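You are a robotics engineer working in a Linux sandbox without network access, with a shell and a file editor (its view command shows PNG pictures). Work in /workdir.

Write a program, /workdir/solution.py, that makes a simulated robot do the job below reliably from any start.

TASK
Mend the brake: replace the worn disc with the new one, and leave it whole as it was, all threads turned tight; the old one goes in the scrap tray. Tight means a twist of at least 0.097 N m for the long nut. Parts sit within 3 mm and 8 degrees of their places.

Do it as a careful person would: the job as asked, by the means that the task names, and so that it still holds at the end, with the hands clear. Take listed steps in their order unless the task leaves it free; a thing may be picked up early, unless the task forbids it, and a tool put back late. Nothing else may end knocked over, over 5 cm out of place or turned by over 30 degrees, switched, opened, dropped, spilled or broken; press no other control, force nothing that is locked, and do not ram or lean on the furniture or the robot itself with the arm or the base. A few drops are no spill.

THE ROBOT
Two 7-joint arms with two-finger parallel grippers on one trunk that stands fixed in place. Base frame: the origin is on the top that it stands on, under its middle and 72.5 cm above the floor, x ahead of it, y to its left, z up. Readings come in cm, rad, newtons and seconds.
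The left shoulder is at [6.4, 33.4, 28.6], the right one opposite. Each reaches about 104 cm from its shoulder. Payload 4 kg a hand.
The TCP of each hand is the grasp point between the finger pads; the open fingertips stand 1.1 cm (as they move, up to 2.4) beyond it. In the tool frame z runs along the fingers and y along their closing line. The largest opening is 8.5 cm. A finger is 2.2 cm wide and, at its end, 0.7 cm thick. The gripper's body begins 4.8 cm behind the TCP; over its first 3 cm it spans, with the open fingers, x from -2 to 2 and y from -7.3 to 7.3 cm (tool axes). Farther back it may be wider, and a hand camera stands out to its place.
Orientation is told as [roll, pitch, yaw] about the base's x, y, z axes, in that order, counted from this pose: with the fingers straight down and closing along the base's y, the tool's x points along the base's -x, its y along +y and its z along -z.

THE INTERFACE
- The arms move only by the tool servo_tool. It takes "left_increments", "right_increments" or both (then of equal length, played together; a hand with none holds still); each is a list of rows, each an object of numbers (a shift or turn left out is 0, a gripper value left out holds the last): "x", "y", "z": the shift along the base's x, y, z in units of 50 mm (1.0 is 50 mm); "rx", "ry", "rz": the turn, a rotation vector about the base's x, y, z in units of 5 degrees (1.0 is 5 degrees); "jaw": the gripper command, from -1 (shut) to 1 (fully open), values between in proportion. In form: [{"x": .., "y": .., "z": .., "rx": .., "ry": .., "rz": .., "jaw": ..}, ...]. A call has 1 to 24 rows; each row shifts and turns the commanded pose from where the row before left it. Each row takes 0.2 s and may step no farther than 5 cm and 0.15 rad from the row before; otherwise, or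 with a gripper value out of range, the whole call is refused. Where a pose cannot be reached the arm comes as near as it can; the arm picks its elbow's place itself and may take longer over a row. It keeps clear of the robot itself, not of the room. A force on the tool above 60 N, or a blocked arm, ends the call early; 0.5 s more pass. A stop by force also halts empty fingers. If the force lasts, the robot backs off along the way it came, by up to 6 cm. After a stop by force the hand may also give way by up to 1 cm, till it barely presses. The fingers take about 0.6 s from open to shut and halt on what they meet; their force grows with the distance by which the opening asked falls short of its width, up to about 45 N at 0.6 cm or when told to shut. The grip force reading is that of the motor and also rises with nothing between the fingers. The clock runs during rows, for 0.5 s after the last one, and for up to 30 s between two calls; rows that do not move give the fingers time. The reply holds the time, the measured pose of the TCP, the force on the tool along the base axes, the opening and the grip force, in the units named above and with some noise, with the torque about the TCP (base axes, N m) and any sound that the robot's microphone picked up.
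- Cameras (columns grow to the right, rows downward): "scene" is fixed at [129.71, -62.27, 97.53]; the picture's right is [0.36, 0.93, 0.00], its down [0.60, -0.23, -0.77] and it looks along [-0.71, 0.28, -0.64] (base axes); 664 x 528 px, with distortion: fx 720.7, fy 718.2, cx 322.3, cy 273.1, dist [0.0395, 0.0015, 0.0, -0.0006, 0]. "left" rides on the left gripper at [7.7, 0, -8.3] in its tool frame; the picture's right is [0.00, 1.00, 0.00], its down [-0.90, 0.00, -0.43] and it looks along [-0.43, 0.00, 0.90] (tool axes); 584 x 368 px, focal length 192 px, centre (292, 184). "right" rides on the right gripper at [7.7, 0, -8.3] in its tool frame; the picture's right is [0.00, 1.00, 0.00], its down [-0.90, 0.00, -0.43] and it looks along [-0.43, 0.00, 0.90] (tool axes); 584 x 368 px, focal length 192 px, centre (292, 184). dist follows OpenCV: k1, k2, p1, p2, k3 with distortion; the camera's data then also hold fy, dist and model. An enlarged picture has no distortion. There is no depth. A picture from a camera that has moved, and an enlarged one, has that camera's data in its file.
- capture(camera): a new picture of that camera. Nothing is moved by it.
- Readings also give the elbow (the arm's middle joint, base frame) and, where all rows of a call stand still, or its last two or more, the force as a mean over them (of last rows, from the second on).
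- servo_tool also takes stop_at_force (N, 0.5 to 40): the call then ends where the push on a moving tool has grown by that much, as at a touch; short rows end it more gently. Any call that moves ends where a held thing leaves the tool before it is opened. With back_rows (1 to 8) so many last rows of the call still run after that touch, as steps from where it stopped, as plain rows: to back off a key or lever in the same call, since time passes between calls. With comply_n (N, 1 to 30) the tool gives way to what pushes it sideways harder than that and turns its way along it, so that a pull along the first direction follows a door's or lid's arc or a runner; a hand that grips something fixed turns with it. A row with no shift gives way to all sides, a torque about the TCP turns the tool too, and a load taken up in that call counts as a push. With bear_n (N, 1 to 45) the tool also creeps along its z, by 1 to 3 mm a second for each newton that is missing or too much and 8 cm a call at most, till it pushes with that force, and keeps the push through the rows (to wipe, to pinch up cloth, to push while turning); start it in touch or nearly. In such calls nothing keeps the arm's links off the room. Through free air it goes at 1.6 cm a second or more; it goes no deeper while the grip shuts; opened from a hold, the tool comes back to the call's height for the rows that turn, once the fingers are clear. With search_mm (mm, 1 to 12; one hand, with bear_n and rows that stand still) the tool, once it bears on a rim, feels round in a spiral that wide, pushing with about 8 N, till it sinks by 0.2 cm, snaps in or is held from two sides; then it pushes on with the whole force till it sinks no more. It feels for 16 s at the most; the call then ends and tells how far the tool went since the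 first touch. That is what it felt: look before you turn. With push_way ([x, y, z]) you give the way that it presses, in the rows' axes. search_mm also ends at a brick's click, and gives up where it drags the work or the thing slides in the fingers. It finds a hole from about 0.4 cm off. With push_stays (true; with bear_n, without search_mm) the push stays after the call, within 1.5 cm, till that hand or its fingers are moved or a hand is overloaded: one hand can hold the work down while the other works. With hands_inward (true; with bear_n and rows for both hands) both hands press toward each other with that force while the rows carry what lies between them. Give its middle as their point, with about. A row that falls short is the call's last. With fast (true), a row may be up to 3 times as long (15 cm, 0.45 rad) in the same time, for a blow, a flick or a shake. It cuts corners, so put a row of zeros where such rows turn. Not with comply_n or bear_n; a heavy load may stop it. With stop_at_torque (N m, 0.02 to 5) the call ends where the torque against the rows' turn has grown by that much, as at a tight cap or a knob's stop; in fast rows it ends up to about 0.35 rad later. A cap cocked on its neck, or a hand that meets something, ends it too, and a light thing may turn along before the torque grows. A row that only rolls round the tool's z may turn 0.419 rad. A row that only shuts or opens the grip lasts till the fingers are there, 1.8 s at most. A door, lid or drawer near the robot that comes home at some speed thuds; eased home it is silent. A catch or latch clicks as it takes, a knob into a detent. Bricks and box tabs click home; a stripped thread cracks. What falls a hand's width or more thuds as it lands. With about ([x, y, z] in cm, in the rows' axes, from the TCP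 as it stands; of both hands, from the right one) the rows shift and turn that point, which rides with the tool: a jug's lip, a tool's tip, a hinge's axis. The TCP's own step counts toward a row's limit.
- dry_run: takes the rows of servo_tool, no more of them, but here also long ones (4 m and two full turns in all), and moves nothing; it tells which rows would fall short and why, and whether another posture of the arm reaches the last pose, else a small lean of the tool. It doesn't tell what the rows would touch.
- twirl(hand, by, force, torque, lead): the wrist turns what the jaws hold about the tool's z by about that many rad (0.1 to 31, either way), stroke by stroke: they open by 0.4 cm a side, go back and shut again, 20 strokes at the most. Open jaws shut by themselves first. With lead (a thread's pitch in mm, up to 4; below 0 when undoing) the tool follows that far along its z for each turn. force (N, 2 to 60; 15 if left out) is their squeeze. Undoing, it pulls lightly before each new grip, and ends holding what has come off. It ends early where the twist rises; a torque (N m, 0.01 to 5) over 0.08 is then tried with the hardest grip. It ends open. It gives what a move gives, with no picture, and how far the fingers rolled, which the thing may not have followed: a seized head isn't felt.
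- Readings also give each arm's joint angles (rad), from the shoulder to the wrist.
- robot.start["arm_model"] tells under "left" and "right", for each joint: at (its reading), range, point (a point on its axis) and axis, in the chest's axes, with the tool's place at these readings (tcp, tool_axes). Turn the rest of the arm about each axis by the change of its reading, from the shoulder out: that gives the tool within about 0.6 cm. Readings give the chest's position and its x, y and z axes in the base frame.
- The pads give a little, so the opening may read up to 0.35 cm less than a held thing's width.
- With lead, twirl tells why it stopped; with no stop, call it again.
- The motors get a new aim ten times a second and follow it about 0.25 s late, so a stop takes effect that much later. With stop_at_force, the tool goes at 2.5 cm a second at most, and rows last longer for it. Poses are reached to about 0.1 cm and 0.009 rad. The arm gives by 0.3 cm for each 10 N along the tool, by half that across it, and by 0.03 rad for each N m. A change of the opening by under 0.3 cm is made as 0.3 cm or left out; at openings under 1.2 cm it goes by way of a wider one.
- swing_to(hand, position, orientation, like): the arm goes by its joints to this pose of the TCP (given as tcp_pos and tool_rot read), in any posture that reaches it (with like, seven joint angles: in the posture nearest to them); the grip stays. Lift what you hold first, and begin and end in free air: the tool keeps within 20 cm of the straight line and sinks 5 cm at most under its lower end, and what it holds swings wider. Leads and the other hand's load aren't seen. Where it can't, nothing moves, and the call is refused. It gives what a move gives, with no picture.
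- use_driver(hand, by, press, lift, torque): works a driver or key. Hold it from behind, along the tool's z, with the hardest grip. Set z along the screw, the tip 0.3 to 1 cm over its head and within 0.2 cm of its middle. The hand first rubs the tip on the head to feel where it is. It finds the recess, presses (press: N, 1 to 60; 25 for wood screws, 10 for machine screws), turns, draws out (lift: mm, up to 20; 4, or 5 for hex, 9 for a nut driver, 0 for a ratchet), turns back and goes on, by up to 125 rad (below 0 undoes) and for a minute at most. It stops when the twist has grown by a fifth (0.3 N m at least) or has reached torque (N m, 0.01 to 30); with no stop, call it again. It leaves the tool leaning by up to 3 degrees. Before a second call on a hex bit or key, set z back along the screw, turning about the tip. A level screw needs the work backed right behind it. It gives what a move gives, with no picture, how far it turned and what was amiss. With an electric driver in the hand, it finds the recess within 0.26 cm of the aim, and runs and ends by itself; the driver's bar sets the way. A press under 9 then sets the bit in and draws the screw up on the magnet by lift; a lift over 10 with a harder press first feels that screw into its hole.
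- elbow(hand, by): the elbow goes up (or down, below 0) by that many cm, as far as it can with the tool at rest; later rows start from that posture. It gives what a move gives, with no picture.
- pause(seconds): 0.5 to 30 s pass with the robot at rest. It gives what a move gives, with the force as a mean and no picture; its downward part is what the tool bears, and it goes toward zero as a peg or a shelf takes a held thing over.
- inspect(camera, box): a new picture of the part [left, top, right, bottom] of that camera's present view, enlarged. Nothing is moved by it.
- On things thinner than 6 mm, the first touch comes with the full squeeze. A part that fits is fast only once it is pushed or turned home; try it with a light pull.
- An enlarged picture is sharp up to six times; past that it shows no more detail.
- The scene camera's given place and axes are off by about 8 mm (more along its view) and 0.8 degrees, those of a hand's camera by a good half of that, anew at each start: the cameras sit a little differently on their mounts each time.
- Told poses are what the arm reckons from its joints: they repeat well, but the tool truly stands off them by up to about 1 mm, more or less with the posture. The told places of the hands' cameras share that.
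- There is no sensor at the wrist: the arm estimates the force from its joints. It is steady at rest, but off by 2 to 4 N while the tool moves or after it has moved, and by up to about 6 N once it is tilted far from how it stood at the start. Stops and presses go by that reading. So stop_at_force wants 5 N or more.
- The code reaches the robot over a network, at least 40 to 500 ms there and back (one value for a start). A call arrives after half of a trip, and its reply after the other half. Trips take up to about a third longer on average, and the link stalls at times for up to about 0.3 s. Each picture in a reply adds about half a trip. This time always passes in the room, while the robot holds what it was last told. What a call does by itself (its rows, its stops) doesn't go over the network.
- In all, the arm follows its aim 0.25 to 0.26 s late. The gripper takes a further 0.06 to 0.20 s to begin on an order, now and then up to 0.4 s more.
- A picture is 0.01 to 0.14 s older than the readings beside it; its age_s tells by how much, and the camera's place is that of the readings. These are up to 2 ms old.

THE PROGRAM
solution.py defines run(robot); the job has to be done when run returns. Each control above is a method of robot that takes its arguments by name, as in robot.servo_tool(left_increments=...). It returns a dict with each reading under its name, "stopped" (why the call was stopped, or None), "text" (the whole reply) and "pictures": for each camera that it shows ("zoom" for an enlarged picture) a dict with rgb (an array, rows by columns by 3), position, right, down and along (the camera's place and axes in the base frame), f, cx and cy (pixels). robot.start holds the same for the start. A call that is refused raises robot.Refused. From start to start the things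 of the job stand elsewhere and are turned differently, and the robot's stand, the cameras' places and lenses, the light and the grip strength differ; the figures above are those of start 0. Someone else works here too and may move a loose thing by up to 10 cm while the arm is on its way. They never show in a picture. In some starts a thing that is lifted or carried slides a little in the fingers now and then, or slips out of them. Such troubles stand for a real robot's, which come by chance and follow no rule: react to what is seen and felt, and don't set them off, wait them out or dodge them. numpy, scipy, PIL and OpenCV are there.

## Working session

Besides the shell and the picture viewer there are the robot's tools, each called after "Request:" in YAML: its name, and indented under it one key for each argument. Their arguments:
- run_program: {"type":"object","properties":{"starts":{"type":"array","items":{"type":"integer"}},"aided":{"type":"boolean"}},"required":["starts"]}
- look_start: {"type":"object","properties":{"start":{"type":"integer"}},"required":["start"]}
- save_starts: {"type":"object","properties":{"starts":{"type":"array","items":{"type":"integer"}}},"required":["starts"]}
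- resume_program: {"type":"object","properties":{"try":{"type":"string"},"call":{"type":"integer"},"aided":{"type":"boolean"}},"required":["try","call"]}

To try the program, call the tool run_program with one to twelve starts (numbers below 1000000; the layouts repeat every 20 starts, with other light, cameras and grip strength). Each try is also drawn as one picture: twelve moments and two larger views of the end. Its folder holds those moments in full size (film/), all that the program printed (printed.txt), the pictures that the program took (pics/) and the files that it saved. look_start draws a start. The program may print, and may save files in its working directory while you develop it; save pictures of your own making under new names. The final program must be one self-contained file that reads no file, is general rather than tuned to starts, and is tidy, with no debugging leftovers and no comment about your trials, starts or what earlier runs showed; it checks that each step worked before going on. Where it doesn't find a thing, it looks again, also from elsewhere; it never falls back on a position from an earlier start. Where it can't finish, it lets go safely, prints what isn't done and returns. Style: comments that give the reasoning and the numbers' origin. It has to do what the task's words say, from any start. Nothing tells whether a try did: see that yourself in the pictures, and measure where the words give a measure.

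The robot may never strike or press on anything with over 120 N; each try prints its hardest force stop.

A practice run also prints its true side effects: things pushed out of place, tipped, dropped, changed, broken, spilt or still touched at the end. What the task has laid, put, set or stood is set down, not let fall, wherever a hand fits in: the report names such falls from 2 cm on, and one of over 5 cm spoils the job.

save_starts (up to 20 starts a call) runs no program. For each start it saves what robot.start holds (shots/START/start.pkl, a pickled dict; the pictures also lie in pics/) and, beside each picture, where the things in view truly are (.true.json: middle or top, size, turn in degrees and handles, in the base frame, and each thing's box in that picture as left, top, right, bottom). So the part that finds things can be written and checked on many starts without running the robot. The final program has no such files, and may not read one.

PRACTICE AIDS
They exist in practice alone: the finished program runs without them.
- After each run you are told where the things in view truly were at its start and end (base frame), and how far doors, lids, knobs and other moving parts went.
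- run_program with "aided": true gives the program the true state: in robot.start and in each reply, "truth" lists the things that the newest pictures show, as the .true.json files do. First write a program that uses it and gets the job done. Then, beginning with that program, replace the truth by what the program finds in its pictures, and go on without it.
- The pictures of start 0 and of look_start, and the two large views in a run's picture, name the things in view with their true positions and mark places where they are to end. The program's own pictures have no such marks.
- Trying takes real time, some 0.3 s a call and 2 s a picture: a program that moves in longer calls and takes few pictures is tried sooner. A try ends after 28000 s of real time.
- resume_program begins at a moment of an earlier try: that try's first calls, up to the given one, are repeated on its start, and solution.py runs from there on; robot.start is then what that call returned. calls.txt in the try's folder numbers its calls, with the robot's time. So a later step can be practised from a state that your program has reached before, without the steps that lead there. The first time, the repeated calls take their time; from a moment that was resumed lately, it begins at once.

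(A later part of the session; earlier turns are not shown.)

```bash
cd /workdir; cat src/c_vision.py
```

```text
# ---------------------------------------------------------------- seeing

class View:
    """One picture. mount is the camera's error (shift and turn in its own axes). hand and
    opening tell where the fingers stood, and screens lists shapes and their poses, so that
    edges behind these are left out."""

    def __init__(self, picture, mount=None, hand=None, opening=8.5):
        self.picture, self.rgb = picture, np.asarray(picture["rgb"])
        self.hand, self.opening, self.screens = hand, opening, []
        self.told = np.eye(4)
        self.told[:3] = np.c_[picture["right"], picture["down"], picture["along"],
                              picture["position"]]
        self.remount(np.zeros(6) if mount is None else mount)
        self.slopes = {}

    def remount(self, mount):
        self.frame = self.told @ nudge(mount)
        self.eye = place_of(self.frame)

    def project(self, points):
        """Pixel indices (column, row) of points; far outside for those behind the camera."""
        local = (np.asarray(points, float) - self.eye) @ self.frame[:3, :3]
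        plane = np.where(local[..., 2:] > 0.5,
                         local[..., :2] / np.maximum(local[..., 2:], 0.5), 9.0)
        picture = self.picture
        if "dist" in picture:
            # The tangential terms shift a point by under half a pixel and are left out.
            square = np.minimum((plane ** 2).sum(-1, keepdims=True), 1.0)
            plane = plane * (1 + picture["dist"][0] * square + picture["dist"][1] * square ** 2)
        return (plane * [picture["f"], picture.get("fy", picture["f"])]
                + [picture["cx"] - 0.5, picture["cy"] - 0.5])

    def ground(self, column, row, z):
        """The point at height z that a pixel shows (distortion left out)."""
        picture = self.picture
        ray = self.frame[:3, :3] @ [(column + 0.5 - picture["cx"]) / picture["f"],
                                    (row + 0.5 - picture["cy"]) / picture["f"], 1.0]
        return self.eye + ray * (z - self.eye[2]) / min(ray[2], -1e-3)

    def scale(self, point):
        """Pixels per cm at a point."""
        return self.picture["f"] / max(0.5, (point - self.eye) @ self.frame[:3, 2])

    def framed(self, pixels, margin=2):
        rows, columns = self.rgb.shape[:2]
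        return ((pixels >= margin) & (pixels <= [columns - 1 - margin, rows - 1 - margin])).all(-1)

    def sample(self, image, pixels):
        rows, columns = image.shape[:2]
        return image[np.clip(np.rint(pixels[..., 1]), 0, rows - 1).astype(int),
                     np.clip(np.rint(pixels[..., 0]), 0, columns - 1).astype(int)]

    def slope(self, blur):
        """Colour gradients along columns and rows, and their noise level. The square root
        of the brightness evens out edges in shade and in glare."""
        if blur not in self.slopes:
            image = cv2.GaussianBlur(np.sqrt(self.rgb.astype(np.float32)), (0, 0), blur)
            down, across = np.gradient(image, axis=(0, 1))
            noise = np.percentile(np.sqrt((across ** 2 + down ** 2).sum(2))[::3, ::3], 35)
            self.slopes[blur] = across, down, max(float(noise), 0.02 / blur)
        return self.slopes[blur]

    def behind_fingers(self, points):
        """Whether the line of sight to each point passes a finger or the gripper's body."""
        if self.hand is None:
            return np.zeros(np.shape(points)[:-1], bool)
        into_hand = np.linalg.inv(self.hand)
        local, eye = carried(into_hand, points), carried(into_hand, self.eye)
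        hidden = np.zeros(local.shape[:-1], bool)
        tip = finger_reach(self.opening)
        # The fingers are 2.2 cm wide; test where the ray crosses planes through them.
        for x in np.linspace(-1.2, 1.2, 5):
            share = (x - eye[0]) / np.maximum(local[..., 0] - eye[0], 1e-6)
            crossing = eye + share[..., None] * (local - eye)
            side, above_tip = abs(crossing[..., 1]) - self.opening / 2, crossing[..., 2] + tip
            finger = (above_tip > -0.1) & (side > -0.08) & (side < 1.2 + 0.6 * above_tip)
            body = (above_tip > 3.7) & (abs(crossing[..., 1]) < 7.5)
            hidden |= (share < 1) & (finger | body)
        return hidden

    def behind(self, points, shape, where):
        """Whether the line of sight to each point passes through a shape's body."""
        into_shape = np.linalg.inv(where)
        local = carried(into_shape, points)
        rays = carried(into_shape, self.eye) - local
        climb = np.where(abs(rays[..., 2:]) > 1e-6, rays[..., 2:], 1e-6)
        hidden = np.zeros(local.shape[:-1], bool)
        to_axis = -(local * rays)[..., :2].sum(-1) / ((rays[..., :2] ** 2).sum(-1) + 1e-9)
        for radius, bottom, top in shape.body:
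            # The body is shrunk a little, so that it doesn't hide its own edges.
            ends = ([bottom + 0.05, top - 0.05] - local[..., 2:]) / climb
            first, last = np.maximum(ends.min(-1), 0), np.minimum(ends.max(-1), 1)
            nearest = local + np.clip(to_axis, first, last)[..., None] * rays
            hidden |= (first < last) & (np.linalg.norm(nearest[..., :2], axis=-1) < radius - 0.05)
        return hidden

    def outline(self, shape, where):
        """A shape's edge points in the picture: pixels, normals, and which are in sight."""
        points = carried(where, shape.points)
        pixels = self.project(points)
        along = self.project(points + 0.01 * shape.tangents @ where[:3, :3].T) - pixels
        normals = along[:, ::-1] * [1, -1] / (np.linalg.norm(along, axis=1)[:, None] + 1e-9)
        in_sight = self.framed(pixels) & ~self.behind_fingers(points)
        for screen in [(shape, where)] + self.screens:
            in_sight &= ~self.behind(points, *screen)
        return pixels, normals, in_sight

    def snap(self, shape, where, reach):
        """Look for each edge point's edge up to reach (cm) to either side of it.
        Gives the pixels found, the normals, which were found and which are in sight."""
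        pixels, normals, in_sight = self.outline(shape, where)
        span = max(2.0, reach * self.scale(carried(where, shape.points.mean(0))))
        steps = np.linspace(-span, span, 41)
        probes = (pixels[:, None] + steps[:, None] * normals[:, None]).astype(np.float32)
        across, down, noise = self.slope(1.0)
        across, down = (cv2.remap(image, probes[..., 0], probes[..., 1], cv2.INTER_LINEAR)
                        for image in (across, down))
        strength = np.linalg.norm(across * normals[:, None, :1] + down * normals[:, None, 1:],
                                  axis=2)
        whole = np.sqrt((across ** 2 + down ** 2).sum(2))
        # An edge counts if it is a peak, well above the grain, and runs the expected way.
        peak = np.zeros(strength.shape, bool)
        peak[:, 1:-1] = (strength[:, 1:-1] >= strength[:, :-2]) & (strength[:, 1:-1] > strength[:, 2:])
        peak &= (strength > 2.5 * noise) & (strength > 0.87 * whole)
        best = (peak * np.sqrt(strength) * np.exp(-(steps / span) ** 2)).argmax(1)
        index = np.arange(len(pixels))
        return probes[index, best], normals, peak[index, best] & in_sight, in_sight

    def silhouette(self, shape, where, grown=0.0):
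        """Mask of the pixels that a shape's body covers, grown by some cm."""
        rims = [circle(radius + grown, z, 24)[:, :3] for radius, bottom, top in shape.body
                for z in (bottom - grown, top + grown)]
        pixels = np.rint(self.project(carried(where, np.vstack(rims)))).astype(np.int32)
        return cv2.fillConvexPoly(np.zeros(self.rgb.shape[:2], np.uint8), cv2.convexHull(pixels), 1) > 0

    def glare(self):
        """Mask of the pixels that are too bright to show a colour."""
        return self.rgb.max(2) > 245

    def tint(self, colour):
        """Mask of the red, green or yellow (brass, brake lining) pixels. Ratios are taken
        against the picture's greyer half, which cancels the camera's colour cast."""
        logs = np.log(cv2.GaussianBlur(self.rgb.astype(np.float32), (0, 0), 0.8) + 12)
        warm, cold = logs[..., 0] - logs[..., 1], logs[..., 2] - logs[..., 1]
        vivid = abs(warm) + abs(cold)
        grey = vivid <= np.median(vivid)
        warm, cold = warm - np.median(warm[grey]), cold - np.median(cold[grey])
        if colour == "red":
            return (warm > 0.35) & (cold > -0.4 * warm)
        if colour == "green":
            return (warm < -0.13) & (cold < -0.02)
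        return (cold < -0.25) & (warm > -0.08) & (warm < -1.1 * cold)


def search(view, shape, guess, span, turn=0.0, count=1, axes=None, swivel=False):
    """The likeliest poses of a shape within span (cm) of a guess, best first. Poses are
    scored by how well the picture's edges run along the shape's. The shifts lie in the level
    plane, or along the two given axes. The shape turns by up to turn about its own axis; with
    swivel it turns about the vertical instead, so that it leans in any direction."""
    axes = np.eye(3)[:2] if axes is None else axes
    scale = view.scale(carried(guess, shape.points.mean(0)))
    step = max(span / 32, 1.5 / scale, 0.12 if swivel and shape.radius > 1 else 0.03)
    across, down, noise = view.slope(round(max(0.8, 0.6 * step * scale), 1))
    xx, yy, xy = (across ** 2).sum(2), (down ** 2).sum(2), (across * down).sum(2)
    field = np.dstack([xx - yy, 2 * xy]) / (xx + yy + (4 * noise) ** 2)[..., None]
    field[[0, -1]], field[:, [0, -1]] = 0, 0
    offsets = np.arange(-round(span / step), round(span / step) + 1) * step
    shifts = offsets[:, None, None] * axes[0] + offsets[None, :, None] * axes[1]
    if swivel:
        middle, steps = shape.middle(guess), int(12 + 36 * np.sin(lean_of(guess)))
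        guesses = [pose(middle, 2 * np.pi * k / steps) @ shifted(guess, -middle) for k in range(steps)]
    else:
        turn = min(turn, shape.period / 2)
        steps = 1 + 2 * int(np.ceil(turn / max(step / shape.radius, 0.04)))
        guesses = [turned(guess, angle) for angle in np.linspace(-turn, turn, steps)]
    scores = []
    for where in guesses:
        _, normals, in_sight = view.outline(shape, where)
        if in_sight.sum() < 0.3 * len(in_sight) or span > shape.radius:
            in_sight = ~view.behind(carried(where, shape.points), shape, where)
        doubled = np.c_[normals[:, 0] ** 2 - normals[:, 1] ** 2, 2 * normals.prod(1)][in_sight]
        pixels = view.project(carried(where, shape.points[in_sight]) + shifts[:, :, None])
        scores.append((view.sample(field, pixels) * doubled).sum(-1).mean(-1))
    best_guess, score = np.argmax(scores, axis=0), np.max(scores, axis=0)
    window = 1 + 2 * max(1, int(0.3 * shape.radius / step))
    peaks = np.argwhere(score == ndimage.maximum_filter(score, window))
    peaks = sorted(map(tuple, peaks), key=lambda cell: -score[cell])[:count]
    return [shifted(guesses[best_guess[cell]], shifts[cell]) for cell in peaks]


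def solve(misses, start, sigma):
    """Robust Gauss-Newton on misses (pixels). sigma is each unknown's prior spread around
    zero; an unknown with a spread of 0 stays as it is."""
    values, free = np.array(start, float), np.flatnonzero(sigma)
    sigma = np.asarray(sigma, float)[free]
    for width in (4.0, 2.0, 1.0, 1.0):
        miss = misses(values)
        slopes = np.array([(misses(values + 1e-4 * np.eye(len(values))[k]) - miss) / 1e-4
                           for k in free])
        weighted = slopes / (1 + (miss / width) ** 2)
        values[free] -= np.linalg.solve(weighted @ slopes.T + np.diag(sigma ** -2.0),
                                        weighted @ miss + values[free] / sigma ** 2)
    return values


def edge_misses(view, shape, where, match):
    pixels, normals, found, _ = match
    return ((view.project(carried(where, shape.points)) - pixels) * normals).sum(1)[found]


def agreement(view, shape, where):
    """The share of a shape's visible edges that the picture shows within 0.04 cm or 1 px."""
    match = view.snap(shape, where, 0.08)
    near = max(1.0, 0.04 * view.scale(carried(where, shape.points.mean(0))))
    hits = (abs(edge_misses(view, shape, where, match)) < near).sum()
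    return hits / max(match[3].sum(), 0.4 * len(shape.points))


# Agreements: true sightings mostly reach 0.7 to 1, chance ones stay under 0.5.
SEEN, SURE = 0.55, 0.7
# The spreads of a fit's shifts and turns.
LEVEL = (1, 1, 0, 0, 0, 0.3)            # a part at a known height: it shifts and turns
UPRIGHT = (1, 1, 1, 0, 0, 0.3)          # its height is unknown too
ANYHOW = (1, 1, 1, 0.2, 0.2, 0.3)       # it may also lean


def fit(views, shape, guess, sigma, reach=0.15, anchor=None):
    """Refine a pose on the edges in one or more views; gives it and its agreement. sigma
    is the spread of the shifts and turns in the anchor's frame, by default a level one."""
    anchor = pose(carried(guess, shape.points.mean(0))) if anchor is None else anchor
    shows_turn = shape.period > 0 or abs(anchor[:3, 2] @ guess[:3, 2]) < 0.9
    sigma = np.array(sigma, float) * [1, 1, 1, 1, 1, shows_turn]
    back = np.linalg.inv(anchor) @ guess
    six = np.zeros(6)
    for share in (1.0, 0.7, 0.5, 0.35):
        matches = [view.snap(shape, anchor @ nudge(six) @ back, max(0.04, reach * share))
                   for view in views]
        six = solve(lambda values: np.concatenate(
            [edge_misses(view, shape, anchor @ nudge(values) @ back, match)
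             for view, match in zip(views, matches)]), six, sigma)
    where = anchor @ nudge(six) @ back
    return where, float(np.mean([agreement(view, shape, where) for view in views]))


def likeliest(results):
    """Of (pose, agreement) pairs, the one that agrees best."""
    return max(results, key=lambda result: result[1], default=(None, 0.0))


def locate(view, shape, guess, span, turn=np.pi, sigma=LEVEL, count=3, heights=(0.0,), swivel=False):
    """Search and refine, starting from each of the heights (cm) over the guess. Gives the
    best pose and its agreement."""
    starts = [start for height in heights
              for start in search(view, shape, shifted(guess, UP * height), span, turn, count,
                                  swivel=swivel)]
    return likeliest(fit([view], shape, start, sigma, max(0.1, span / 20)) for start in starts)


def on_sightline(view, point, z):
    """The point at height z that a view shows in the same place as a given point."""
    return view.eye + (point - view.eye) * (z - view.eye[2]) / min(point[2] - view.eye[2], -1e-3)


def locate_resting(view, part, point, span, floor=0.0):
    """Fits of a part that rests in each of its lies on a level floor, near a line of sight."""
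    def attempt(lie):
        rest = shifted(part.shape.resting(lie.lean), UP * floor)
        foot = on_sightline(view, point, part.shape.middle(rest)[2]) * [1, 1, 0]
        return locate(view, lie.shape, shifted(rest, foot), span, count=2, swivel=lie.lean == QUARTER)

    return map(attempt, part.lies)


def locate_askew(view, part, point, span, floor):
    """Fits of a part that leans on something, its lowest point about at a floor."""
    def attempt(lean):
        shape, rest = part.lie_at(lean).shape, shifted(part.shape.resting(lean), UP * floor)
        foot = on_sightline(view, point, shape.middle(rest)[2]) * [1, 1, 0]
        start, = search(view, shape, shifted(rest, foot), span, swivel=True)
        start, _ = fit([view], shape, start, ANYHOW, 0.4)
        return locate(view, shape, start, 0.2, sigma=ANYHOW, count=1)

    return map(attempt, (0.2, 0.5, 1.0, np.pi - 1.0, np.pi - 0.35))


# Spreads in the hand's frame: between flat pads a part can slide and pitch, and roll a little.
SAGGED = (0.02, 0.02, 0.5, 0.003, 0.003, 0.003)
PITCHED = (0.5, 0.03, 0.5, 0.005, 0.2, 0.02)
SLID = (0.5, 0.1, 0.5, 0.1, 0.2, 0.02)


def locate_held(view, shape, expected):
    """The pose of a part in the fingers. It is the expected one unless it has clearly slid."""
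    pads = view.hand @ pose(UP * -1.7)
    into_pads = np.linalg.inv(pads) @ expected

    def slide(where):
        return place_of(where @ np.linalg.inv(into_pads) - pads)

    start, = search(view, shape, expected, 1.6, axes=np.array([pads[:3, 1], UP]))
    sagged = fit([view], shape, start, SAGGED, 0.08)
    results = [sagged, fit([view], shape, sagged[0], PITCHED, 0.08, anchor=pads)]
    if sagged[1] < 0.8:
        for pitch in np.radians(np.arange(-60, 61, 6)):
            start, = search(view, shape, pads @ pose((0, 0, 0), 0, pitch) @ into_pads, 1.5,
                            axes=pads[:3, [0, 2]].T)
            results.append(fit([view], shape, start, SLID, min(0.3, 0.2 * shape.radius), anchor=pads))
    # One view tells a shift along the line of sight poorly, and a face looks much the same
    # when it tilts the other way. Weight only pulls a part down and swings it about the pads,
    # so the plainest account gets a lead, and a level shift or a wide swing counts against one.
    where, score = max(results, key=lambda result: (
        result[1] + 0.1 * (result is sagged) - 0.3 * apart(expected, result[0])[1]
        - 0.5 * max(flat(slide(result[0])) - 0.1, 0)))
    # What is smaller than this is the camera's error.
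    still = np.linalg.norm(slide(where)) < 0.25 and apart(expected, where)[1] < (0.09 if shape.radius < 1 else 0.04)
    return expected if still or score < SEEN else where


def triangulate(views, points):
    """The point nearest to the lines along which the views see their points."""
    rays = [(point - view.eye) / np.linalg.norm(point - view.eye) for view, point in zip(views, points)]
    across = [np.eye(3) - np.outer(ray, ray) for ray in rays]
    return np.linalg.solve(sum(across), sum(plane @ view.eye for plane, view in zip(across, views)))


def colour_spots(view, part, others=()):
    """Where patches of a thing's colour and of about its size lie, taken as on the bench.
    What other parts of that colour cover is left out."""
    mask = view.tint(part.colour)
    for other in others:
        if other.colour == part.colour:
            mask &= ~view.silhouette(other.shape, other.pose, 0.25)
    mask = cv2.morphologyEx(mask.astype(np.uint8), cv2.MORPH_CLOSE, np.ones((3, 3)))
    spots = []
    for contour in cv2.findContours(mask, cv2.RETR_EXTERNAL, cv2.CHAIN_APPROX_SIMPLE)[0]:
        rim = np.array([view.ground(*pixel, part.shape.height / 2)[:2] for pixel in contour[:, 0]])
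        middle, radius = cv2.minEnclosingCircle(rim.astype(np.float32))
        if 0.5 * part.shape.radius - 0.15 < radius < 1.6 * part.shape.radius + 1.5:
            spots.append(np.array([*middle, part.shape.height / 2]))
    return spots


def spot(thing, views):
    """The pose of a coloured thing that stands on the bench in one of the views, or None."""
    results = []
    for view in views:
        for point in colour_spots(view, thing):
            where, _ = locate(view, thing.shape, pose(point * [1, 1, 0]),
                              0.8 + 0.2 * thing.shape.radius, count=2)
            if thing.shape is TRAY:     # it may be cut off in one view, and then fits two ways
                where, _ = fit(views, TRAY, where, LEVEL, 0.3)
            results.append((where, agreement(view, thing.shape, where)))
    where, score = likeliest(results)
    return where if score > SEEN else None


def hood_candidates(views):
    """Places where a green cylinder of the motor's size would explain the pictures, best
    first. Pictures of the motor on the leaflet and green lockers fit one view at most."""
    xs, ys = np.meshgrid(np.arange(0.0, 95), np.arange(-70.0, 71), indexing="ij")
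    feet = np.dstack([xs, ys, 0 * xs])
    body = np.array([heading(k * SIXTH) * 5.0 + UP * z for k in range(6) for z in (11, 15.5)])
    total = np.zeros(xs.shape)
    for view in views:
        green = cv2.blur(view.tint("green").astype(np.float32), (3, 3))

        def share(points):
            pixels = view.project(points)
            return (view.sample(green, pixels) * view.framed(pixels)).mean(-1)

        away = (feet - view.eye) * [1, 1, 0]
        away /= np.linalg.norm(away, axis=2, keepdims=True) + 1e-6
        aside = np.cross(away, UP)
        around = [share(np.stack([feet + way * r + UP * 16.5 for r in (8.5, 10)], axis=2))
                  for way in (aside, -aside, away)]
        total += np.maximum(share(feet[:, :, None] + body) - 0.5 * np.sum(around, axis=0), 0)
    total = ndimage.gaussian_filter(total, 1.0)
    peaks = np.argwhere((total == ndimage.maximum_filter(total, 13)) & (total > 0.25))
    return [feet[cell] for cell in sorted(map(tuple, peaks), key=lambda cell: -total[cell])]


def calibrate(views, sightings):
    """The camera's mounting error and the hood's true place, from the hood as each view
    alone shows it. Turning the wrist between the views tells the two apart."""
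    matches = [view.snap(HOOD, where, 0.06) for view, where in zip(views, sightings)]
    middle = np.mean([place_of(where) for where in sightings], axis=0) * [1, 1, 0]

    def hood(values):
        return pose(middle + [*values[6:], HOOD_SEAT])

    def misses(values):
        for view in views:
            view.remount(values[:6])
        return np.concatenate([edge_misses(view, HOOD, hood(values), match)
                               for view, match in zip(views, matches)])

    # Spreads from the robot's data: some 0.5 cm (more along the view) and 0.5 degrees.
    # They are scaled down fivefold since neighbouring edge points do not err independently.
    sigma = np.array([0.5, 0.5, 1.0, 0.009, 0.009, 0.009, 5, 5]) / 5
    values = np.zeros(8)
    for reach in (0.12, 0.07, 0.05):
        values = solve(misses, solve(lambda v: misses(v) / 5, values, sigma * 5), sigma)
        misses(values)
        matches = [view.snap(HOOD, hood(values), reach) for view in views]
    return values[:6], hood(values), min(agreement(view, HOOD, hood(values)) for view in views)
```

```bash
cd /workdir; cat src/d_arm.py
```

```text
# ---------------------------------------------------------------- the arms

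UPPER_ARM, FOREARM, WRIST_TO_TCP = 42.08, 31.44, 30.95      # from the robot's arm_model
# The hand camera in the hand's frame (see pose): columns are right, down, along, place.
CAMERA = np.array([[0, 0.902, 0.431, -7.7], [1, 0, 0, 0], [0, 0.431, -0.902, 8.3], [0, 0, 0, 1]])
HIGH = 38.0             # TCP height for overviews and swings: 10 cm over the leaflet
TOUCH = 6.0             # N; the force reading drifts by up to 4 N in motion
OUT_OF_REACH = "out of reach"


def jaw_row(opening):
    return {"jaw": float(np.clip(2 * opening / MAX_OPENING - 1, -1, 1))}


def step_row(start, end):
    """The servo row from one pose to the next, in its units of 5 cm and 5 degrees."""
    turn = Rotation.from_matrix(end[:3, :3] @ start[:3, :3].T).as_rotvec(degrees=True)
    values = np.r_[end[:3, 3] - start[:3, 3], turn] / 5
    return dict(zip(("x", "y", "z", "rx", "ry", "rz"), map(float, values)))


class Arm:
    """One arm. aim is the pose it was last told, from which the next rows count."""

    def __init__(self, robot, side):
        self.robot, self.side = robot, side
        model = robot.start["arm_model"][side]
        # The shoulder lies on the first joint's axis, at the second joint's height.
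        self.shoulder = (np.array([*model["point"][0][:2], model["point"][1][2]])
                         + robot.start["chest position"])
        self.sign = np.sign(model["axis"][0][2])        # the arms' odd joints are mirrored
        self.mount = np.zeros(6)
        # The held part, the lie that it was taken from, the grip, and its pose in the hand's frame.
        self.holding = self.lie = self.grip = self.grasp = None
        self.picture_size = robot.start["pictures"][side]["rgb"].shape[1::-1]
        self.focal = robot.start["pictures"][side]["f"]
        self.reply = robot.start
        self.aim = self.pose

    def read(self, name):
        return self.reply[f"{self.side}_{name}"]

    @property
    def pose(self):
        return pose(self.read("tcp_pos"), *self.read("tool_rot")[::-1])

    @property
    def z(self):
        return self.read("tcp_pos")[2]

    # Postures

    def bearing(self, point):
        return float(np.arctan2(point[1] - self.shoulder[1], point[0] - self.shoulder[0]))

    def easy_yaw(self, point):
        """The hand's yaw over a point at which the last joint is in the middle of its range."""
        return self.bearing(point) + np.pi

    def postures(self, hands):
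        """Joint angles for a hand pose, or a stack of them, with the elbow straight up; and
        whether each pose is in reach with 0.1 rad or more left to every joint's stop."""
        out = place_of(hands) + WRIST_TO_TCP * hands[..., :3, 2] - self.shoulder
        bend = np.arccos(np.clip(((out ** 2).sum(-1) - UPPER_ARM ** 2 - FOREARM ** 2)
                                 / (2 * UPPER_ARM * FOREARM), -1, 1))
        swing = np.arctan2(out[..., 1], out[..., 0])
        lift = (np.arctan2(np.hypot(out[..., 0], out[..., 1]), out[..., 2])
                - np.arctan2(FOREARM * np.sin(bend), UPPER_ARM + FOREARM * np.cos(bend)))
        forearm = Rotation.from_euler("ZY", np.stack([swing, lift + bend], -1).reshape(-1, 2))
        # With all joints at 0 the hand points straight up, its frame rolled by half a turn.
        rest = (forearm.inv().as_matrix().reshape(*swing.shape, 3, 3) @ hands[..., :3, :3]
                * [1, -1, -1])
        twist = np.arctan2(rest[..., 1, 2], rest[..., 0, 2])
        nod = np.arccos(np.clip(rest[..., 2, 2], -1, 1))
        spin = np.arctan2(rest[..., 2, 1], -rest[..., 2, 0])
        # A hand that points away from the shoulder gets there by nodding backwards.
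        back = abs(twist) > 2.0
        twist, nod, spin = wrap(twist + np.pi * back), np.where(back, -nod, nod), wrap(spin + np.pi * back)
        # The arm is also kept off the stretched elbow, where it moves badly.
        in_reach = (bend > 0.45) & (bend < 2.4) & (abs(swing) < 2.2) & (abs(nod) < 1.92) & (abs(spin) < 2.95)
        return np.stack([swing * self.sign, lift, 0 * lift, bend, -twist * self.sign, nod,
                         -spin * self.sign], -1), in_reach

    # Moving

    def call(self, control, **arguments):
        try:
            self.reply = getattr(self.robot, control)(**arguments)
        except self.robot.Refused as refusal:
            self.aim = self.pose
            raise Trouble(f"the robot refused a move: {refusal}") from refusal
        # The pads give, so the opening may read up to 0.35 cm under a held part's width.
        if self.holding and ("left the tool" in (self.reply["stopped"] or "")
                             or self.read("opening") < 0.8 * self.grip.width - 0.35):
            part = self.release()
            part.lose()
            raise Trouble(f"the {part.name} slipped out of the fingers")
        return self.reply

    def release(self):
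        """Note that the held part is on its own from here on."""
        part, self.holding = self.holding, None
        part.pose, self.aim = self.pose @ self.grasp, self.pose
        return part

    def play(self, rows, **options):
        """Run rows, 24 to a call. Gives why they ended early, or None."""
        for first in range(0, len(rows), 24):
            reply = self.call("servo_tool", **{f"{self.side}_increments": rows[first:first + 24]},
                              **options)
            if reply["stopped"] or OUT_OF_REACH in reply["text"]:
                self.aim = self.pose
                return reply["stopped"] or OUT_OF_REACH
        return None

    def path(self, goal, step):
        """Poses on the way to a goal. Distance and bearing from the shoulder change evenly,
        and so does the last joint's angle: the way then never crosses the unreachable zone
        at the shoulder or that joint's end stop. It starts and ends gently."""
        def coordinates(hand, spin_near):
            place = place_of(hand)
            roll, pitch, yaw = Rotation.from_matrix(hand[:3, :3]).as_euler("xyz")
            spin = spin_near + wrap(yaw - self.easy_yaw(place) - spin_near)
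            return np.array([flat(place - self.shoulder), self.bearing(place), place[2],
                             spin, pitch, roll])

        def hand_at(values):
            place = self.shoulder * [1, 1, 0] + heading(values[1]) * values[0] + UP * values[2]
            return pose(place, values[3] + values[1] + np.pi, values[4], values[5])

        # Twirling may leave the hand more than half a turn from its easy yaw.
        start = coordinates(self.aim, self.read("joint angles")[6] * self.sign)
        end = coordinates(goal, 0.0 if apart(self.aim, goal)[1] > 0.1 else start[3])
        change = abs(end - start)
        length = np.linalg.norm([change[0], change[1] * max(start[0], end[0]), change[2]])
        turn = np.linalg.norm([change[1] + change[3], change[4], change[5]])
        count = int(np.ceil(max(length / step, turn / 0.135, 0.1)))     # 0.15 rad a row at most
        speeds = np.r_[0.4, np.ones(count), 0.4] if count > 2 else np.ones(count)
        return [hand_at(start + share * (end - start))
                for share in np.cumsum(speeds) / speeds.sum()]

    def trace(self, poses, opening=None, **options):
        rows = [step_row(start, end) for start, end in zip([self.aim] + poses, poses)]
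        if opening is not None:
            rows[0].update(jaw_row(opening))
        self.aim = poses[-1]
        return self.play(rows, **options)

    def go(self, goal, step=3.0, opening=None, exact=False):
        """Move through free air, and check that the hand got there."""
        for attempt in range(3):
            why = self.trace(self.path(goal, step), opening)
            distance, angle = apart(goal, self.pose)
            # Poses are reached to 0.1 cm and 0.009 rad; more is an offset left in the aim.
            if distance < (0.1 if exact else 0.2) and angle < (0.01 if exact else 0.02):
                return
            self.aim = self.pose
            if np.linalg.norm(self.read("ft_force")) > 2 * TOUCH:
                raise Trouble(f"the {self.side} hand is held up")
        if distance > 0.3 or angle > 0.03:
            raise Trouble(f"the {self.side} hand stopped {distance:.1f} cm short: {why}")

    def rise(self, z, step=3.0):
        """Go straight up to a height, or as far as the arm reaches."""
        if self.aim[2, 3] < z:
            self.trace(self.path(at_height(self.aim, z), step))

    def swing(self, goal):
        """Go to a pose high in free air by the joints, ending with the elbow straight up.
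        Servo rows keep whatever posture the arm has, which may run into a joint's stop."""
        joints, in_reach = self.postures(goal)
        if not in_reach:
            return False
        try:
            self.call("swing_to", hand=self.side, position=place_of(goal).tolist(),
                      orientation=Rotation.from_matrix(goal[:3, :3]).as_euler("xyz").tolist(),
                      like=joints.tolist())
        except Trouble:
            return False
        self.aim = self.pose
        return apart(goal, self.pose)[0] < 1.0

    def stand_by(self, bearing):
        """Wait high up at a bearing from the shoulder, with the elbow over the hand."""
        goal = pose(self.shoulder * [1, 1, 0] + heading(bearing) * 40 + UP * (HIGH + 8), bearing + np.pi)
        self.rise(HIGH)
        if not self.swing(goal):
            self.go(goal)

    def jaw(self, opening):
        self.play([jaw_row(opening)])
        return self.read("opening")

    def lower(self, goal, force=TOUCH, step=0.25):
        """Go on toward a goal until something is touched; tells whether it was. A stop
        counts only if a second try gets no farther, since the force reading drifts."""
        for attempt in range(5):
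            before = place_of(self.pose)
            if not self.trace(self.path(goal, step), stop_at_force=force):
                return False
            if attempt and np.linalg.norm(place_of(self.pose) - before) < 0.12:
                break
        return True

    def press(self, rows, **options):
        """Run rows while the tool bears down."""
        self.play(rows, push_way=[0, 0, -1], **options)
        self.aim = self.pose

    # Looking

    def look(self, point=None, half=None):
        """The hand camera's whole view, or the part that shows half (cm) around a point."""
        if point is None:
            picture = self.robot.capture(camera=self.side)["pictures"][self.side]
        else:
            local = carried(np.linalg.inv(self.pose @ CAMERA @ nudge(self.mount)), point)
            size, depth = np.array(self.picture_size), max(local[2], 1.0)
            # Enlarging by more than six times adds no detail.
            halves = size / 2 * np.clip(2 * self.focal * half / depth / size[1], 1 / 6, 1)
            middle = np.clip(size / 2 + self.focal * local[:2] / depth, halves, size - halves)
            box = np.rint(np.r_[middle - halves, middle + halves]).astype(int).tolist()
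            picture = self.robot.inspect(camera=self.side, box=box)["pictures"]["zoom"]
        return View(picture, self.mount, self.pose, self.read("opening"))
```

```bash
cd /workdir; cat src/e_bench.py
```

```text
# ---------------------------------------------------------------- the bench

CELL = 0.25             # cm; about one pixel of a hand camera 46 cm above the bench
MAP_HALF = 60.0
TALL = 27.0             # the height taken for what isn't known: that of the leaflet
HOVER = 5.0             # cm short of its goal at which the hand looks and aims
MARGIN = 2.5            # cm kept clear on the way; the arm cuts corners by about 1 cm
STEEP = 1.1             # rad; a hand that leans more has its wrist too near the bench
DRAG = 4.0              # cm; as much as a finger needs beside a part, with some slip


def depth(mask):
    """How far inside an area each of the map's cells lies; below zero outside it."""
    return (ndimage.distance_transform_edt(mask) - ndimage.distance_transform_edt(~mask)) * CELL


def hand_spheres(opening):
    """The hand and wrist as spheres (x, y, z, radius) in the hand's frame."""
    half, tip = opening / 2, -finger_reach(opening)
    side = [(0.6, half + 0.3, tip + 0.5, 0.5), (-0.6, half + 0.3, tip + 0.5, 0.5),
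            (0, half + 0.2, tip + 2.0, 1.1), (0, half + 0.6, tip + 3.8, 1.2),
            (0, half + 1.8, 3.8, 1.7), (0, 5.0, 6.5, 2.1), (-5.5, 2.2, 16.5, 3.0)]
    middle = [(0, 0, 8.5, 3.8), (0, 0, 13, 5.5), (0, 0, 19, 4.8), (0, 0, 25, 4.8),
              (0, 0, 31, 5.5), (-7.9, 0, 8.5, 2.6)]
    return np.array(side + [(x, -y, z, r) for x, y, z, r in side] + middle)


def load_spheres(arm):
    """The held part as spheres in the hand's frame. A part that slides swings by some 18
    degrees; their radius covers half of that, and MARGIN the rest."""
    shape = arm.holding.shape
    ends = [circle(share * shape.radius, z, count)[:, :3] for z in (0, shape.height)
            for share, count in ((1, 16), (0.6, 8), (0, 1))]
    hull = carried(arm.grasp, np.vstack(ends))
    return np.c_[hull, np.full(len(hull), 0.16 * shape.height)]


def squaring(hold):
    """The turn about a part's own axis after which the fingers close along its x and the
    hand is on its y side. However the part then leans (see Shape.resting), they close level."""
    if abs(hold[2, 1]) > 0.7:           # they close along that axis, so it makes no odds
        return np.eye(4)
    angle = np.arctan2(hold[1, 1], hold[0, 1])
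    return pose((0, 0, 0), np.pi * (heading(angle + QUARTER) @ hold[:3, 2] < -1e-6) - angle)


def squared(holds):
    """The distinct holds that remain after squaring, and which of them each hold becomes."""
    holds = np.array([squaring(hold) @ hold for hold in holds])
    _, first, which = np.unique(holds.round(4) + 0.0, axis=0, return_index=True, return_inverse=True)
    return holds[first], which.ravel()


class Goals:
    """Poses to which a part may be brought, their merits, and how far the hand may lean
    there. With free, the part may also be turned about its own axis."""

    def __init__(self, poses, merits=0.0, free=False, lean=STEEP):
        self.poses = np.reshape(poses, (-1, 4, 4))
        self.merits = np.ravel(merits) + np.zeros(len(self.poses))
        self.free, self.lean = free, lean


class Bench:
    """The bench round the motor: where its top is bare, and what stands on it."""

    def __init__(self, plate, views, things, shoulders):
        self.plate, self.motor, self.things = plate, place_of(plate), things
        self.studs = []
        # The terminal box is taken to be on each side of the motor that isn't seen to be free.
        self.box_sides = [side for side in (turned(plate, k * QUARTER) for k in range(4))
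                          if not any(self.lacks_box(view, side) for view in views)]
        self.refused = []               # hand poses that the arm has failed to reach
        # The robot's own stand: the arms' feet, and the post with its bracket.
        self.stand = [(pose(shoulder * [1, 1, 0]), 0, 0, 6.5, 60) for shoulder in shoulders]
        self.stand += [(np.eye(4), 0, 0, 2.5, 100)]
        xs, ys = np.meshgrid(*[np.arange(-MAP_HALF, MAP_HALF, CELL)] * 2, indexing="ij")
        self.points = self.motor + np.dstack([xs, ys, 0 * xs])
        plans = [self.plan_view(view) for view in views]
        on_top = self.front_edge(plans)
        distance = np.hypot(xs, ys)
        bare = np.any([self.bare(*plan, on_top, distance) for plan in plans], axis=0)
        # Known things are kept as solids, and may move. In a picture they reach out beyond
        # their feet by up to 0.7 times their height.
        bare |= distance < PLATE.radius + 2
        for thing in things:
            if thing.pose is not None and not thing.mounted:
                bare |= (np.linalg.norm(self.points - place_of(thing.pose), axis=2)
                         < thing.shape.radius + 0.7 * thing.shape.height + 1.5)
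        # Specks under 2 cm wide are stains and shadows' edges. Gaps under 9 cm between the
        # rest are plain parts of one thing, such as the paper between the leaflet's pictures.
        unknown = depth(on_top & ~bare) > 1.0
        unknown = depth(depth(unknown) > -1.0 - 4.5) > 4.5
        unknown[[0, -1]] = unknown[:, [0, -1]] = True
        areas, _ = ndimage.label(~unknown & on_top)
        unknown = areas != np.bincount(areas[areas > 0]).argmax()      # islands don't count
        self.to_unknown = depth(~(unknown & on_top))
        self.to_edge = self.to_unknown if on_top.all() else depth(on_top)

    def cell(self, points):
        index = np.rint((np.asarray(points)[..., :2] - self.motor[:2] + MAP_HALF) / CELL)
        return tuple(np.moveaxis(np.clip(index, 0, len(self.points) - 1).astype(int), -1, 0))

    # The map

    def plan_view(self, view):
        """A picture laid out on the bench's plane: its colour slopes, and what it covers."""
        pixels = view.project(self.points).astype(np.float32)
        image = cv2.remap(view.rgb.astype(np.float32), pixels[..., 0], pixels[..., 1],
                          cv2.INTER_LINEAR, borderMode=cv2.BORDER_REPLICATE)
        logs = cv2.GaussianBlur(np.log(image + 20), (0, 0), 1.0)
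        # The top is mottled in brightness but not in hue, so hue weighs three times as much.
        grey = logs.mean(2, keepdims=True)
        slopes = np.stack(np.gradient(grey + 3 * (logs - grey), axis=(0, 1)), axis=-1)
        return slopes, view.framed(pixels) & ~view.behind_fingers(self.points)

    def lacks_box(self, view, side):
        points = carried(side, [(8.6, y, 7.0) for y in (-1.5, 0, 1.5)])
        pixels = view.project(points)
        return (view.framed(pixels) & ~view.sample(view.tint("green"), pixels) & ~view.behind_fingers(points)
                & ~view.behind(points, HOOD, at_height(side, HOOD_SEAT))).all()

    def front_edge(self, plans):
        """The cells on the bench's side of its front edge. That is the one straight line
        near the motor that runs through the whole picture; the leaflet's foot is short."""
        distances, along = np.arange(PLATE.radius, 40, CELL), np.arange(-45.0, 45, 2)
        grains = [np.median(np.linalg.norm(slopes, axis=(2, 3))[seen]) for slopes, seen in plans]
        best, on_top = 0.5, np.ones(self.points.shape[:2], bool)
        for angle in np.radians(np.arange(360)):
            out = heading(angle)
            cells = self.cell(self.motor + distances[:, None, None] * out
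                              + along[:, None] * np.cross(UP, out))
            hits = looks = 0
            for (slopes, seen), grain in zip(plans, grains):
                strength = np.linalg.norm(slopes[cells] @ out[:2], axis=-1) / grain
                hits += (seen[cells] * strength ** 2 / (strength ** 2 + 4)).sum(1)
                looks += seen[cells].sum(1)
            score = hits / np.maximum(looks, len(along))
            if score.max() > best:
                best, on_top = score.max(), (self.points - self.motor) @ out < distances[score.argmax()]
        return on_top

    @staticmethod
    def bare(slopes, seen, on_top, distance):
        """The plain areas of one view that reach up to the motor's plate."""
        strength = np.linalg.norm(slopes, axis=(2, 3))
        plain = seen & on_top & (strength < 3.0 * np.median(strength[seen & on_top]))
        cores = ndimage.binary_erosion(plain, np.ones((7, 7)))      # shuts gaps in outlines
        labels, _ = ndimage.label(cores)
        ring = labels[(distance > PLATE.radius + 2) & (distance < PLATE.radius + 5)]
        cores &= (np.bincount(ring, minlength=labels.max() + 1) > 0.05 * len(ring))[labels]
        return ndimage.binary_dilation(cores, np.ones((7, 7)))

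    # Clearance

    def solids(self, skip=None):
        """All that is known to stand about, in the form of Thing.solids."""
        solids = [(self.plate, 8.5, 8.5, 0, 0.6), (self.plate, 0, 0, 6.6, DISC_SEAT),
                  (self.plate, 0, 0, 0.6, STUD_TOP),        # the shaft
                  (np.eye(4), 7.5, 2.5, 2.5, 16)]           # the bracket on the robot's post
        solids += [(side @ pose((7, 0, 0)), 2.5, 3.3, 0, BOX_TOP) for side in self.box_sides]
        solids += [(self.plate @ pose((x, y, 0)), 0, 0, 0.7, 1.3)       # the plate's bolts
                   for x in (-7, 7) for y in (-7, 7)]
        solids += [(pose(stud), 0, 0, 0.45, STUD_TOP) for stud in self.studs]
        return solids + [solid for thing in self.things if thing is not skip and thing.pose is not None
                         for solid in thing.solids]

    @staticmethod
    def distance(points, solids):
        """From each point to the nearest solid; below zero inside one."""
        nearest = np.full(points.shape[:-1], np.inf)
        for where, half_x, half_y, radius, top in solids:
            x, y = points[..., 0] - where[0, 3], points[..., 1] - where[1, 3]
            cos, sin = np.cos(yaw_of(where)), np.sin(yaw_of(where))
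            x, y = abs(cos * x + sin * y) - half_x, abs(cos * y - sin * x) - half_y
            aside = (np.hypot(np.maximum(x, 0), np.maximum(y, 0)) + np.minimum(np.maximum(x, y), 0)
                     - radius)
            above = points[..., 2] - top
            nearest = np.minimum(nearest, np.hypot(np.maximum(aside, 0), np.maximum(above, 0))
                                 + np.minimum(np.maximum(aside, above), 0))
        return nearest

    def gap(self, points, solids):
        """The level distance from points to the nearest solid, however low that is."""
        return self.distance(points - UP * 100, solids)

    def floors(self, view, part, point):
        """The heights on which a part may rest along the line of sight to a point: the bench,
        and the tops of what stands on it. Those within a centimetre count as one."""
        floors = [0.0]
        for solid in self.solids(skip=part):
            _, half_x, half_y, radius, top = solid
            middle = on_sightline(view, point, top + part.shape.height / 2)
            if (min(half_x, half_y) + radius > 0.8 and self.gap(middle, [solid]) < 1.0
                    and min(abs(top - floor) for floor in floors) > 1.0):
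                floors.append(top)
        return floors

    def rooms(self, hands, spheres, solids):
        """The least clearances of spheres that ride with each of a stack of hand poses: from
        the solids, from the unknown and from the bench's top."""
        points = carried(hands, spheres[:, :3])
        # The unknown is taken as upright walls, which errs by 2 cm or more on the safe side.
        unknown = np.maximum(self.to_unknown[self.cell(points)] + 2, points[..., 2] - TALL)
        return (np.array([self.distance(points, solids), unknown, points[..., 2]]) - spheres[:, 3]).min(-1)

    def room(self, hands, spheres, solids):
        return self.rooms(hands, spheres, solids).min(0)

    def ease(self, arm, hands, part, grip, most_lean=STEEP):
        """How well each of a stack of hand poses suits for taking or leaving a part: clear of
        all else, nearly upright, with the wrist near mid range. Minus infinity where it won't do."""
        joints, usable = arm.postures(hands)
        usable &= arm.postures(hands @ pose(UP * HOVER))[1] & (lean_of(hands) < most_lean)
        usable &= abs(hands[..., 2, 1]) < 0.6
        for refused in self.refused:
            usable &= ((np.linalg.norm(place_of(hands - refused)[..., :2], axis=-1) > 4)
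                       | (np.linalg.norm((hands - refused)[..., :3, :3], axis=(-2, -1)) > 0.7))
        hands, joints, spheres = hands[usable], joints[usable], hand_spheres(grip.wide)
        solids = self.solids(skip=part) + self.stand
        # The fingers pass close to things by design, and feel their way; the rest of the hand
        # wants more room. The spheres stand out from the true shapes by about 0.5 cm.
        fingers = spheres[:, 2] < 3
        finger_room, body_room = (self.room(hands, spheres[some], solids) for some in (fingers, ~fingers))
        lean, bend, spin = lean_of(hands), joints[:, 3], abs(joints[:, 6])
        score = np.full(usable.shape, -np.inf)
        score[usable] = np.where(
            (finger_room > -0.5) & (body_room > -0.5),
            2 * np.minimum(finger_room, 0.5) + 5 * np.minimum(finger_room + 0.1, 0)
            + np.minimum(body_room, 3.0) + 2 * np.minimum(body_room, 0.5)
            - 2.5 * lean - 2 * lean ** 2 - 10 * abs(hands[:, 2, 1])
            - 0.15 * spin ** 2 - 3 * np.maximum(spin - 2.4, 0) - 0.3 * joints[:, 4] ** 2
            - 3 * np.maximum(bend - 2.2, 0) - 2 * np.maximum(0.7 - bend, 0), -np.inf)
        return score

    # Plans

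    def worth(self, arm, part, grip, holds, goals):
        """The merit of each goal (rows) for a part in each of some holds (columns)."""
        holds, which = squared(holds) if goals.free else (holds, np.arange(len(holds)))
        ease = self.ease(arm, goals.poses[:, None] @ holds, part, grip, goals.lean)
        return (ease + goals.merits[:, None])[:, which]

    def best_hold(self, arm, part, goals):
        """The best way to take a part as it lies that also serves at a goal: the part's pose,
        a grip and one of its holds. None if there is none."""
        best, most = None, -np.inf
        # Only the proper grip will do for putting a part on the motor.
        for rank, grip in enumerate(part.lie.grips[:None if goals.free else 1]):
            for where in part.like_poses:
                score = self.ease(arm, where @ grip.holds, part, grip) - 1.5 * bool(rank)
                holds, score = grip.holds[np.isfinite(score)], score[np.isfinite(score)]
                if len(holds) and len(goals.poses):
                    score += self.worth(arm, part, grip, holds, goals).max(0)
                    if score.max() > most:
                        best, most = (where, grip, holds[score.argmax()]), score.max()
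        return best

    def best_goal(self, arm, goals):
        """The pose to which the held part is best brought; None if no goal can be reached."""
        hold = np.linalg.inv(arm.grasp)
        score = self.worth(arm, arm.holding, arm.grip, hold[None], goals)[:, 0]
        if not np.isfinite(score).any():
            return None
        return goals.poses[score.argmax()] @ (squaring(hold) if goals.free else np.eye(4))

    def best_drag(self, arm, part):
        """How to draw a part into the open under the fingertips: the hand's pose on top of it,
        and the shift. None if the hand can't get at it."""
        middle, top = part.shape.middle(part.pose), max(solid[-1] for solid in part.solids)
        hands = at_height(pose(middle), top) @ TOUCHING.holds
        ease = self.ease(arm, hands, part, TOUCHING)
        hands, ease = hands[np.isfinite(ease)], ease[np.isfinite(ease)]
        # What is lower than the part's underside is no obstacle to it.
        solids = [solid for solid in self.solids(skip=part) + self.stand if solid[-1] > 2 * middle[2] - top + 0.3]
        best, most = None, -np.inf
        for way in [heading(angle) * DRAG for angle in ALL_ROUND] if len(hands) else []:
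            track = middle + np.linspace(0, 1, 5)[:, None] * way
            gaps = np.minimum(self.gap(track, solids), self.to_unknown[self.cell(track)]) - part.shape.radius
            if gaps.min() < min(gaps[0], 0.3) - 0.2 or self.to_edge[self.cell(track[-1])] < 6:
                continue
            score = ease + gaps[-1] * 2 + np.min([self.ease(arm, pose(way * share) @ hands, part, TOUCHING)
                                                  for share in (0.5, 1)], axis=0)
            if score.max() > most:
                best, most = (hands[score.argmax()], way), score.max()
        return best

    def sites(self, arm, spots, part, radius):
        """How well spots on the bench suit a part: with room round it, away from the edge and
        the robot's stand, and in the ring (29 to 67 cm out) that an upright hand reaches."""
        out, off_motor = (spots - arm.shoulder)[:, :2], (spots - self.motor)[:, :2]
        reach, distance = np.linalg.norm(out, axis=1) + 1e-6, np.linalg.norm(off_motor, axis=1)
        # On its way out to the spot the arm should pass the post by 10 cm.
        share = np.clip(-out @ arm.shoulder[:2] / reach ** 2, 0, 1)
        past_post = np.linalg.norm(arm.shoulder[:2] + share[:, None] * out, axis=1)
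        to_stand = self.gap(spots, self.stand) - 1.5
        gap = np.min([self.gap(spots, self.solids(skip=part)), to_stand,
                      self.to_unknown[self.cell(spots)] - 2], axis=0) - radius
        brink = self.to_edge[self.cell(spots)] - radius
        halfway = self.to_unknown[self.cell(self.motor + (spots - self.motor) * [[[0.4]], [[0.7]]])]
        # Gaps count up to what the open hand needs. A nut that falls may roll some 10 cm.
        score = (np.minimum(gap, 3.0) + 0.15 * np.minimum(gap, 5.0)
                 + 0.4 * np.minimum(brink, 11.0 if part.shape is NUT else 5.0) + 0.2 * np.minimum(brink, 14.0)
                 - 0.08 * distance - 0.3 * np.maximum(7 - halfway.min(0), 0)
                 - 0.3 * np.maximum(abs(reach - 48) - 19, 0) - 1.5 * np.maximum(10 - past_post, 0)
                 - 0.3 * np.maximum(14 - to_stand, 0))
        # One thing should not stand under the way from the motor to another.
        for other in self.things:
            if other is not part and other.pose is not None and not other.mounted:
                x, y, _ = place_of(other.pose) - self.motor
                angle = abs(wrap(np.arctan2(off_motor[:, 1], off_motor[:, 0]) - np.arctan2(y, x)))
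                score -= 0.1 * np.maximum(6 - angle * np.minimum(distance, np.hypot(x, y)), 0)
        # A wide part stands safely with a quarter of its radius over the edge.
        return np.where((gap > 0.7) & (brink > -0.25 * radius) & (abs(reach - 50) < 30), score, -np.inf)

    def places(self, arm, part, lean, avoid=()):
        """Goals on the bare bench for a part at a lean, from which it can be taken on again."""
        spots = self.points[::4, ::4].reshape(-1, 3)
        spots = spots[np.linalg.norm(spots - self.motor, axis=1) < 48]
        radius = part.shape.radius if lean == 0 else np.hypot(part.shape.radius, part.shape.height / 2)
        # The way should be short, the more so with the weak holds on a part that has toppled.
        score = (self.sites(arm, spots, part, radius) - (0.2 if part.lie.lean else 0.05)
                 * np.linalg.norm((spots - place_of(part.pose))[:, :2], axis=1))
        for spot in [*avoid, *(thing.lost_at for thing in self.things if thing.lost)]:
            score[np.linalg.norm((spots - spot)[:, :2], axis=1) < radius + HOOD.radius] = -np.inf
        # The magnet comes off last and needs much room: leave it a good place.
        magnet, = (thing for thing in self.things if thing.shape is MAGNET)
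        if part is not magnet and (magnet.seat is None or magnet.mounted and not magnet.handled):
            later = self.sites(arm, spots, part, MAGNET.radius)
            top = np.argsort(-later)[:400]
            left = np.linalg.norm(spots[:, None] - spots[top], axis=2) > radius + MAGNET.radius + 1.5
            score += np.maximum(np.where(left, later[top], -np.inf).max(1), -20)
        chosen, merits = [], []
        while len(chosen) < 20 and np.isfinite(score.max()):
            chosen.append(pose(spots[score.argmax()]))
            merits.append(score.max())
            score[np.linalg.norm(spots - place_of(chosen[-1]), axis=1) < 3.5] = -np.inf
        chosen = np.reshape(chosen, (-1, 1, 4, 4))
        turns = chosen @ np.array([pose((0, 0, 0), yaw) for yaw in ALL_ROUND[::2]])
        lie = part.lie_at(lean if lean >= QUARTER else 0.0)
        grip = lie.grips[0]
        if lie.lean:        # one hold has to take it up, and to right it further on the spot
            up, down = (self.ease(arm, turns[:, :, None] @ part.shape.resting(lean) @ squared(grip.holds)[0],
                                  part, grip) for lean in (lean, lie.aims[0]))
            again = (up + down.max(1, keepdims=True)).max(2)
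        else:               # upright, it can be taken from any side
            again = self.ease(arm, chosen @ grip.holds, part, grip, part.seat_lean).max(1, keepdims=True)
        return Goals(turns @ part.shape.resting(lean), np.array(merits)[:, None] + again + np.zeros(12),
                     free=True)

    def safe_heights(self, poses, spheres, solids, margins=MARGIN):
        """For each hand pose, the least height from which on spheres clear the solids and the
        unknown, each by its margin."""
        low, high = np.full(len(poses), -0.5), np.full(len(poses), 36.0)
        for halving in range(7):
            lift = (low + high) / 2
            lifted = poses.copy()
            lifted[:, 2, 3] += lift
            free = (self.rooms(lifted, spheres, solids)[:2] >= margins).all(0)
            low, high = np.where(free, low, lift), np.where(free, lift, high)
        # Over the bare bench, 4 cm leave room for a nut or disc that has been moved into the way.
        return poses[:, 2, 3] + np.maximum(np.maximum(high, 0), 4.0 - self.rooms(poses, spheres, [])[2])

    def route(self, arm, goal, step):
        """Poses that lead to a goal. Of a straight and some bowed ways the one is taken that
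        stays lowest and well on the bench, so that what slips comes to least harm."""
        straight = np.array([arm.aim] + arm.path(goal, step))
        spheres, solids = hand_spheres(arm.read("opening")), self.solids(skip=arm.holding)
        if arm.holding:
            spheres = np.vstack([spheres, load_spheres(arm)])
        ends, index = straight[[0, -1]], np.arange(len(straight))
        # The hand first rises clear of solids. It may well begin within the unknown's allowance.
        end_room = np.maximum(self.rooms(ends, spheres, solids)[:2] - 0.1, [[0], [-2]])
        across = np.cross(UP, place_of(goal - arm.aim)) * np.sin(np.pi * index / index[-1])[:, None]

        def bowed(share):
            poses = straight.copy()
            poses[:, :3, 3] += share * across
            # Where the way begins or ends close to something, the margin grows from there.
            from_ends = np.linalg.norm(place_of(poses[:, None] - ends)[..., :2], axis=2)
            margins = np.minimum((end_room[:, None] + 0.4 * from_ends).min(2), MARGIN)
            heights = self.safe_heights(poses, spheres, solids, margins)
            # Keep each height for the neighbouring poses too, and climb one step a row at most.
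            poses[:, 2, 3] = (heights - step * np.maximum(abs(index[:, None] - index) - 1, 0)).max(1)
            return poses

        def cost(poses):
            way = np.linalg.norm(np.diff(place_of(poses), axis=0), axis=1).sum()
            brink = np.maximum(12 - self.to_edge[self.cell(place_of(poses))], 0).mean()
            return (poses[:, 2, 3].mean() + 0.4 * way + 1.5 * brink * bool(arm.holding)
                    + 100 * (~arm.postures(poses)[1]).mean()
                    + 100 * (self.room(poses, spheres, self.stand) < 1.5).mean())

        def upright(hand, start, end):
            count = int(np.ceil(abs(end - start) / step))
            return [at_height(hand, z) for z in np.linspace(start, end, count + 1)[1:]]

        poses = min(map(bowed, (0, 0.15, -0.15, 0.3, -0.3, 0.6, -0.6)), key=cost)
        return (upright(arm.aim, arm.aim[2, 3], poses[0, 2, 3]) + list(poses[1:])
                + upright(goal, poses[-1, 2, 3], goal[2, 3]))
```

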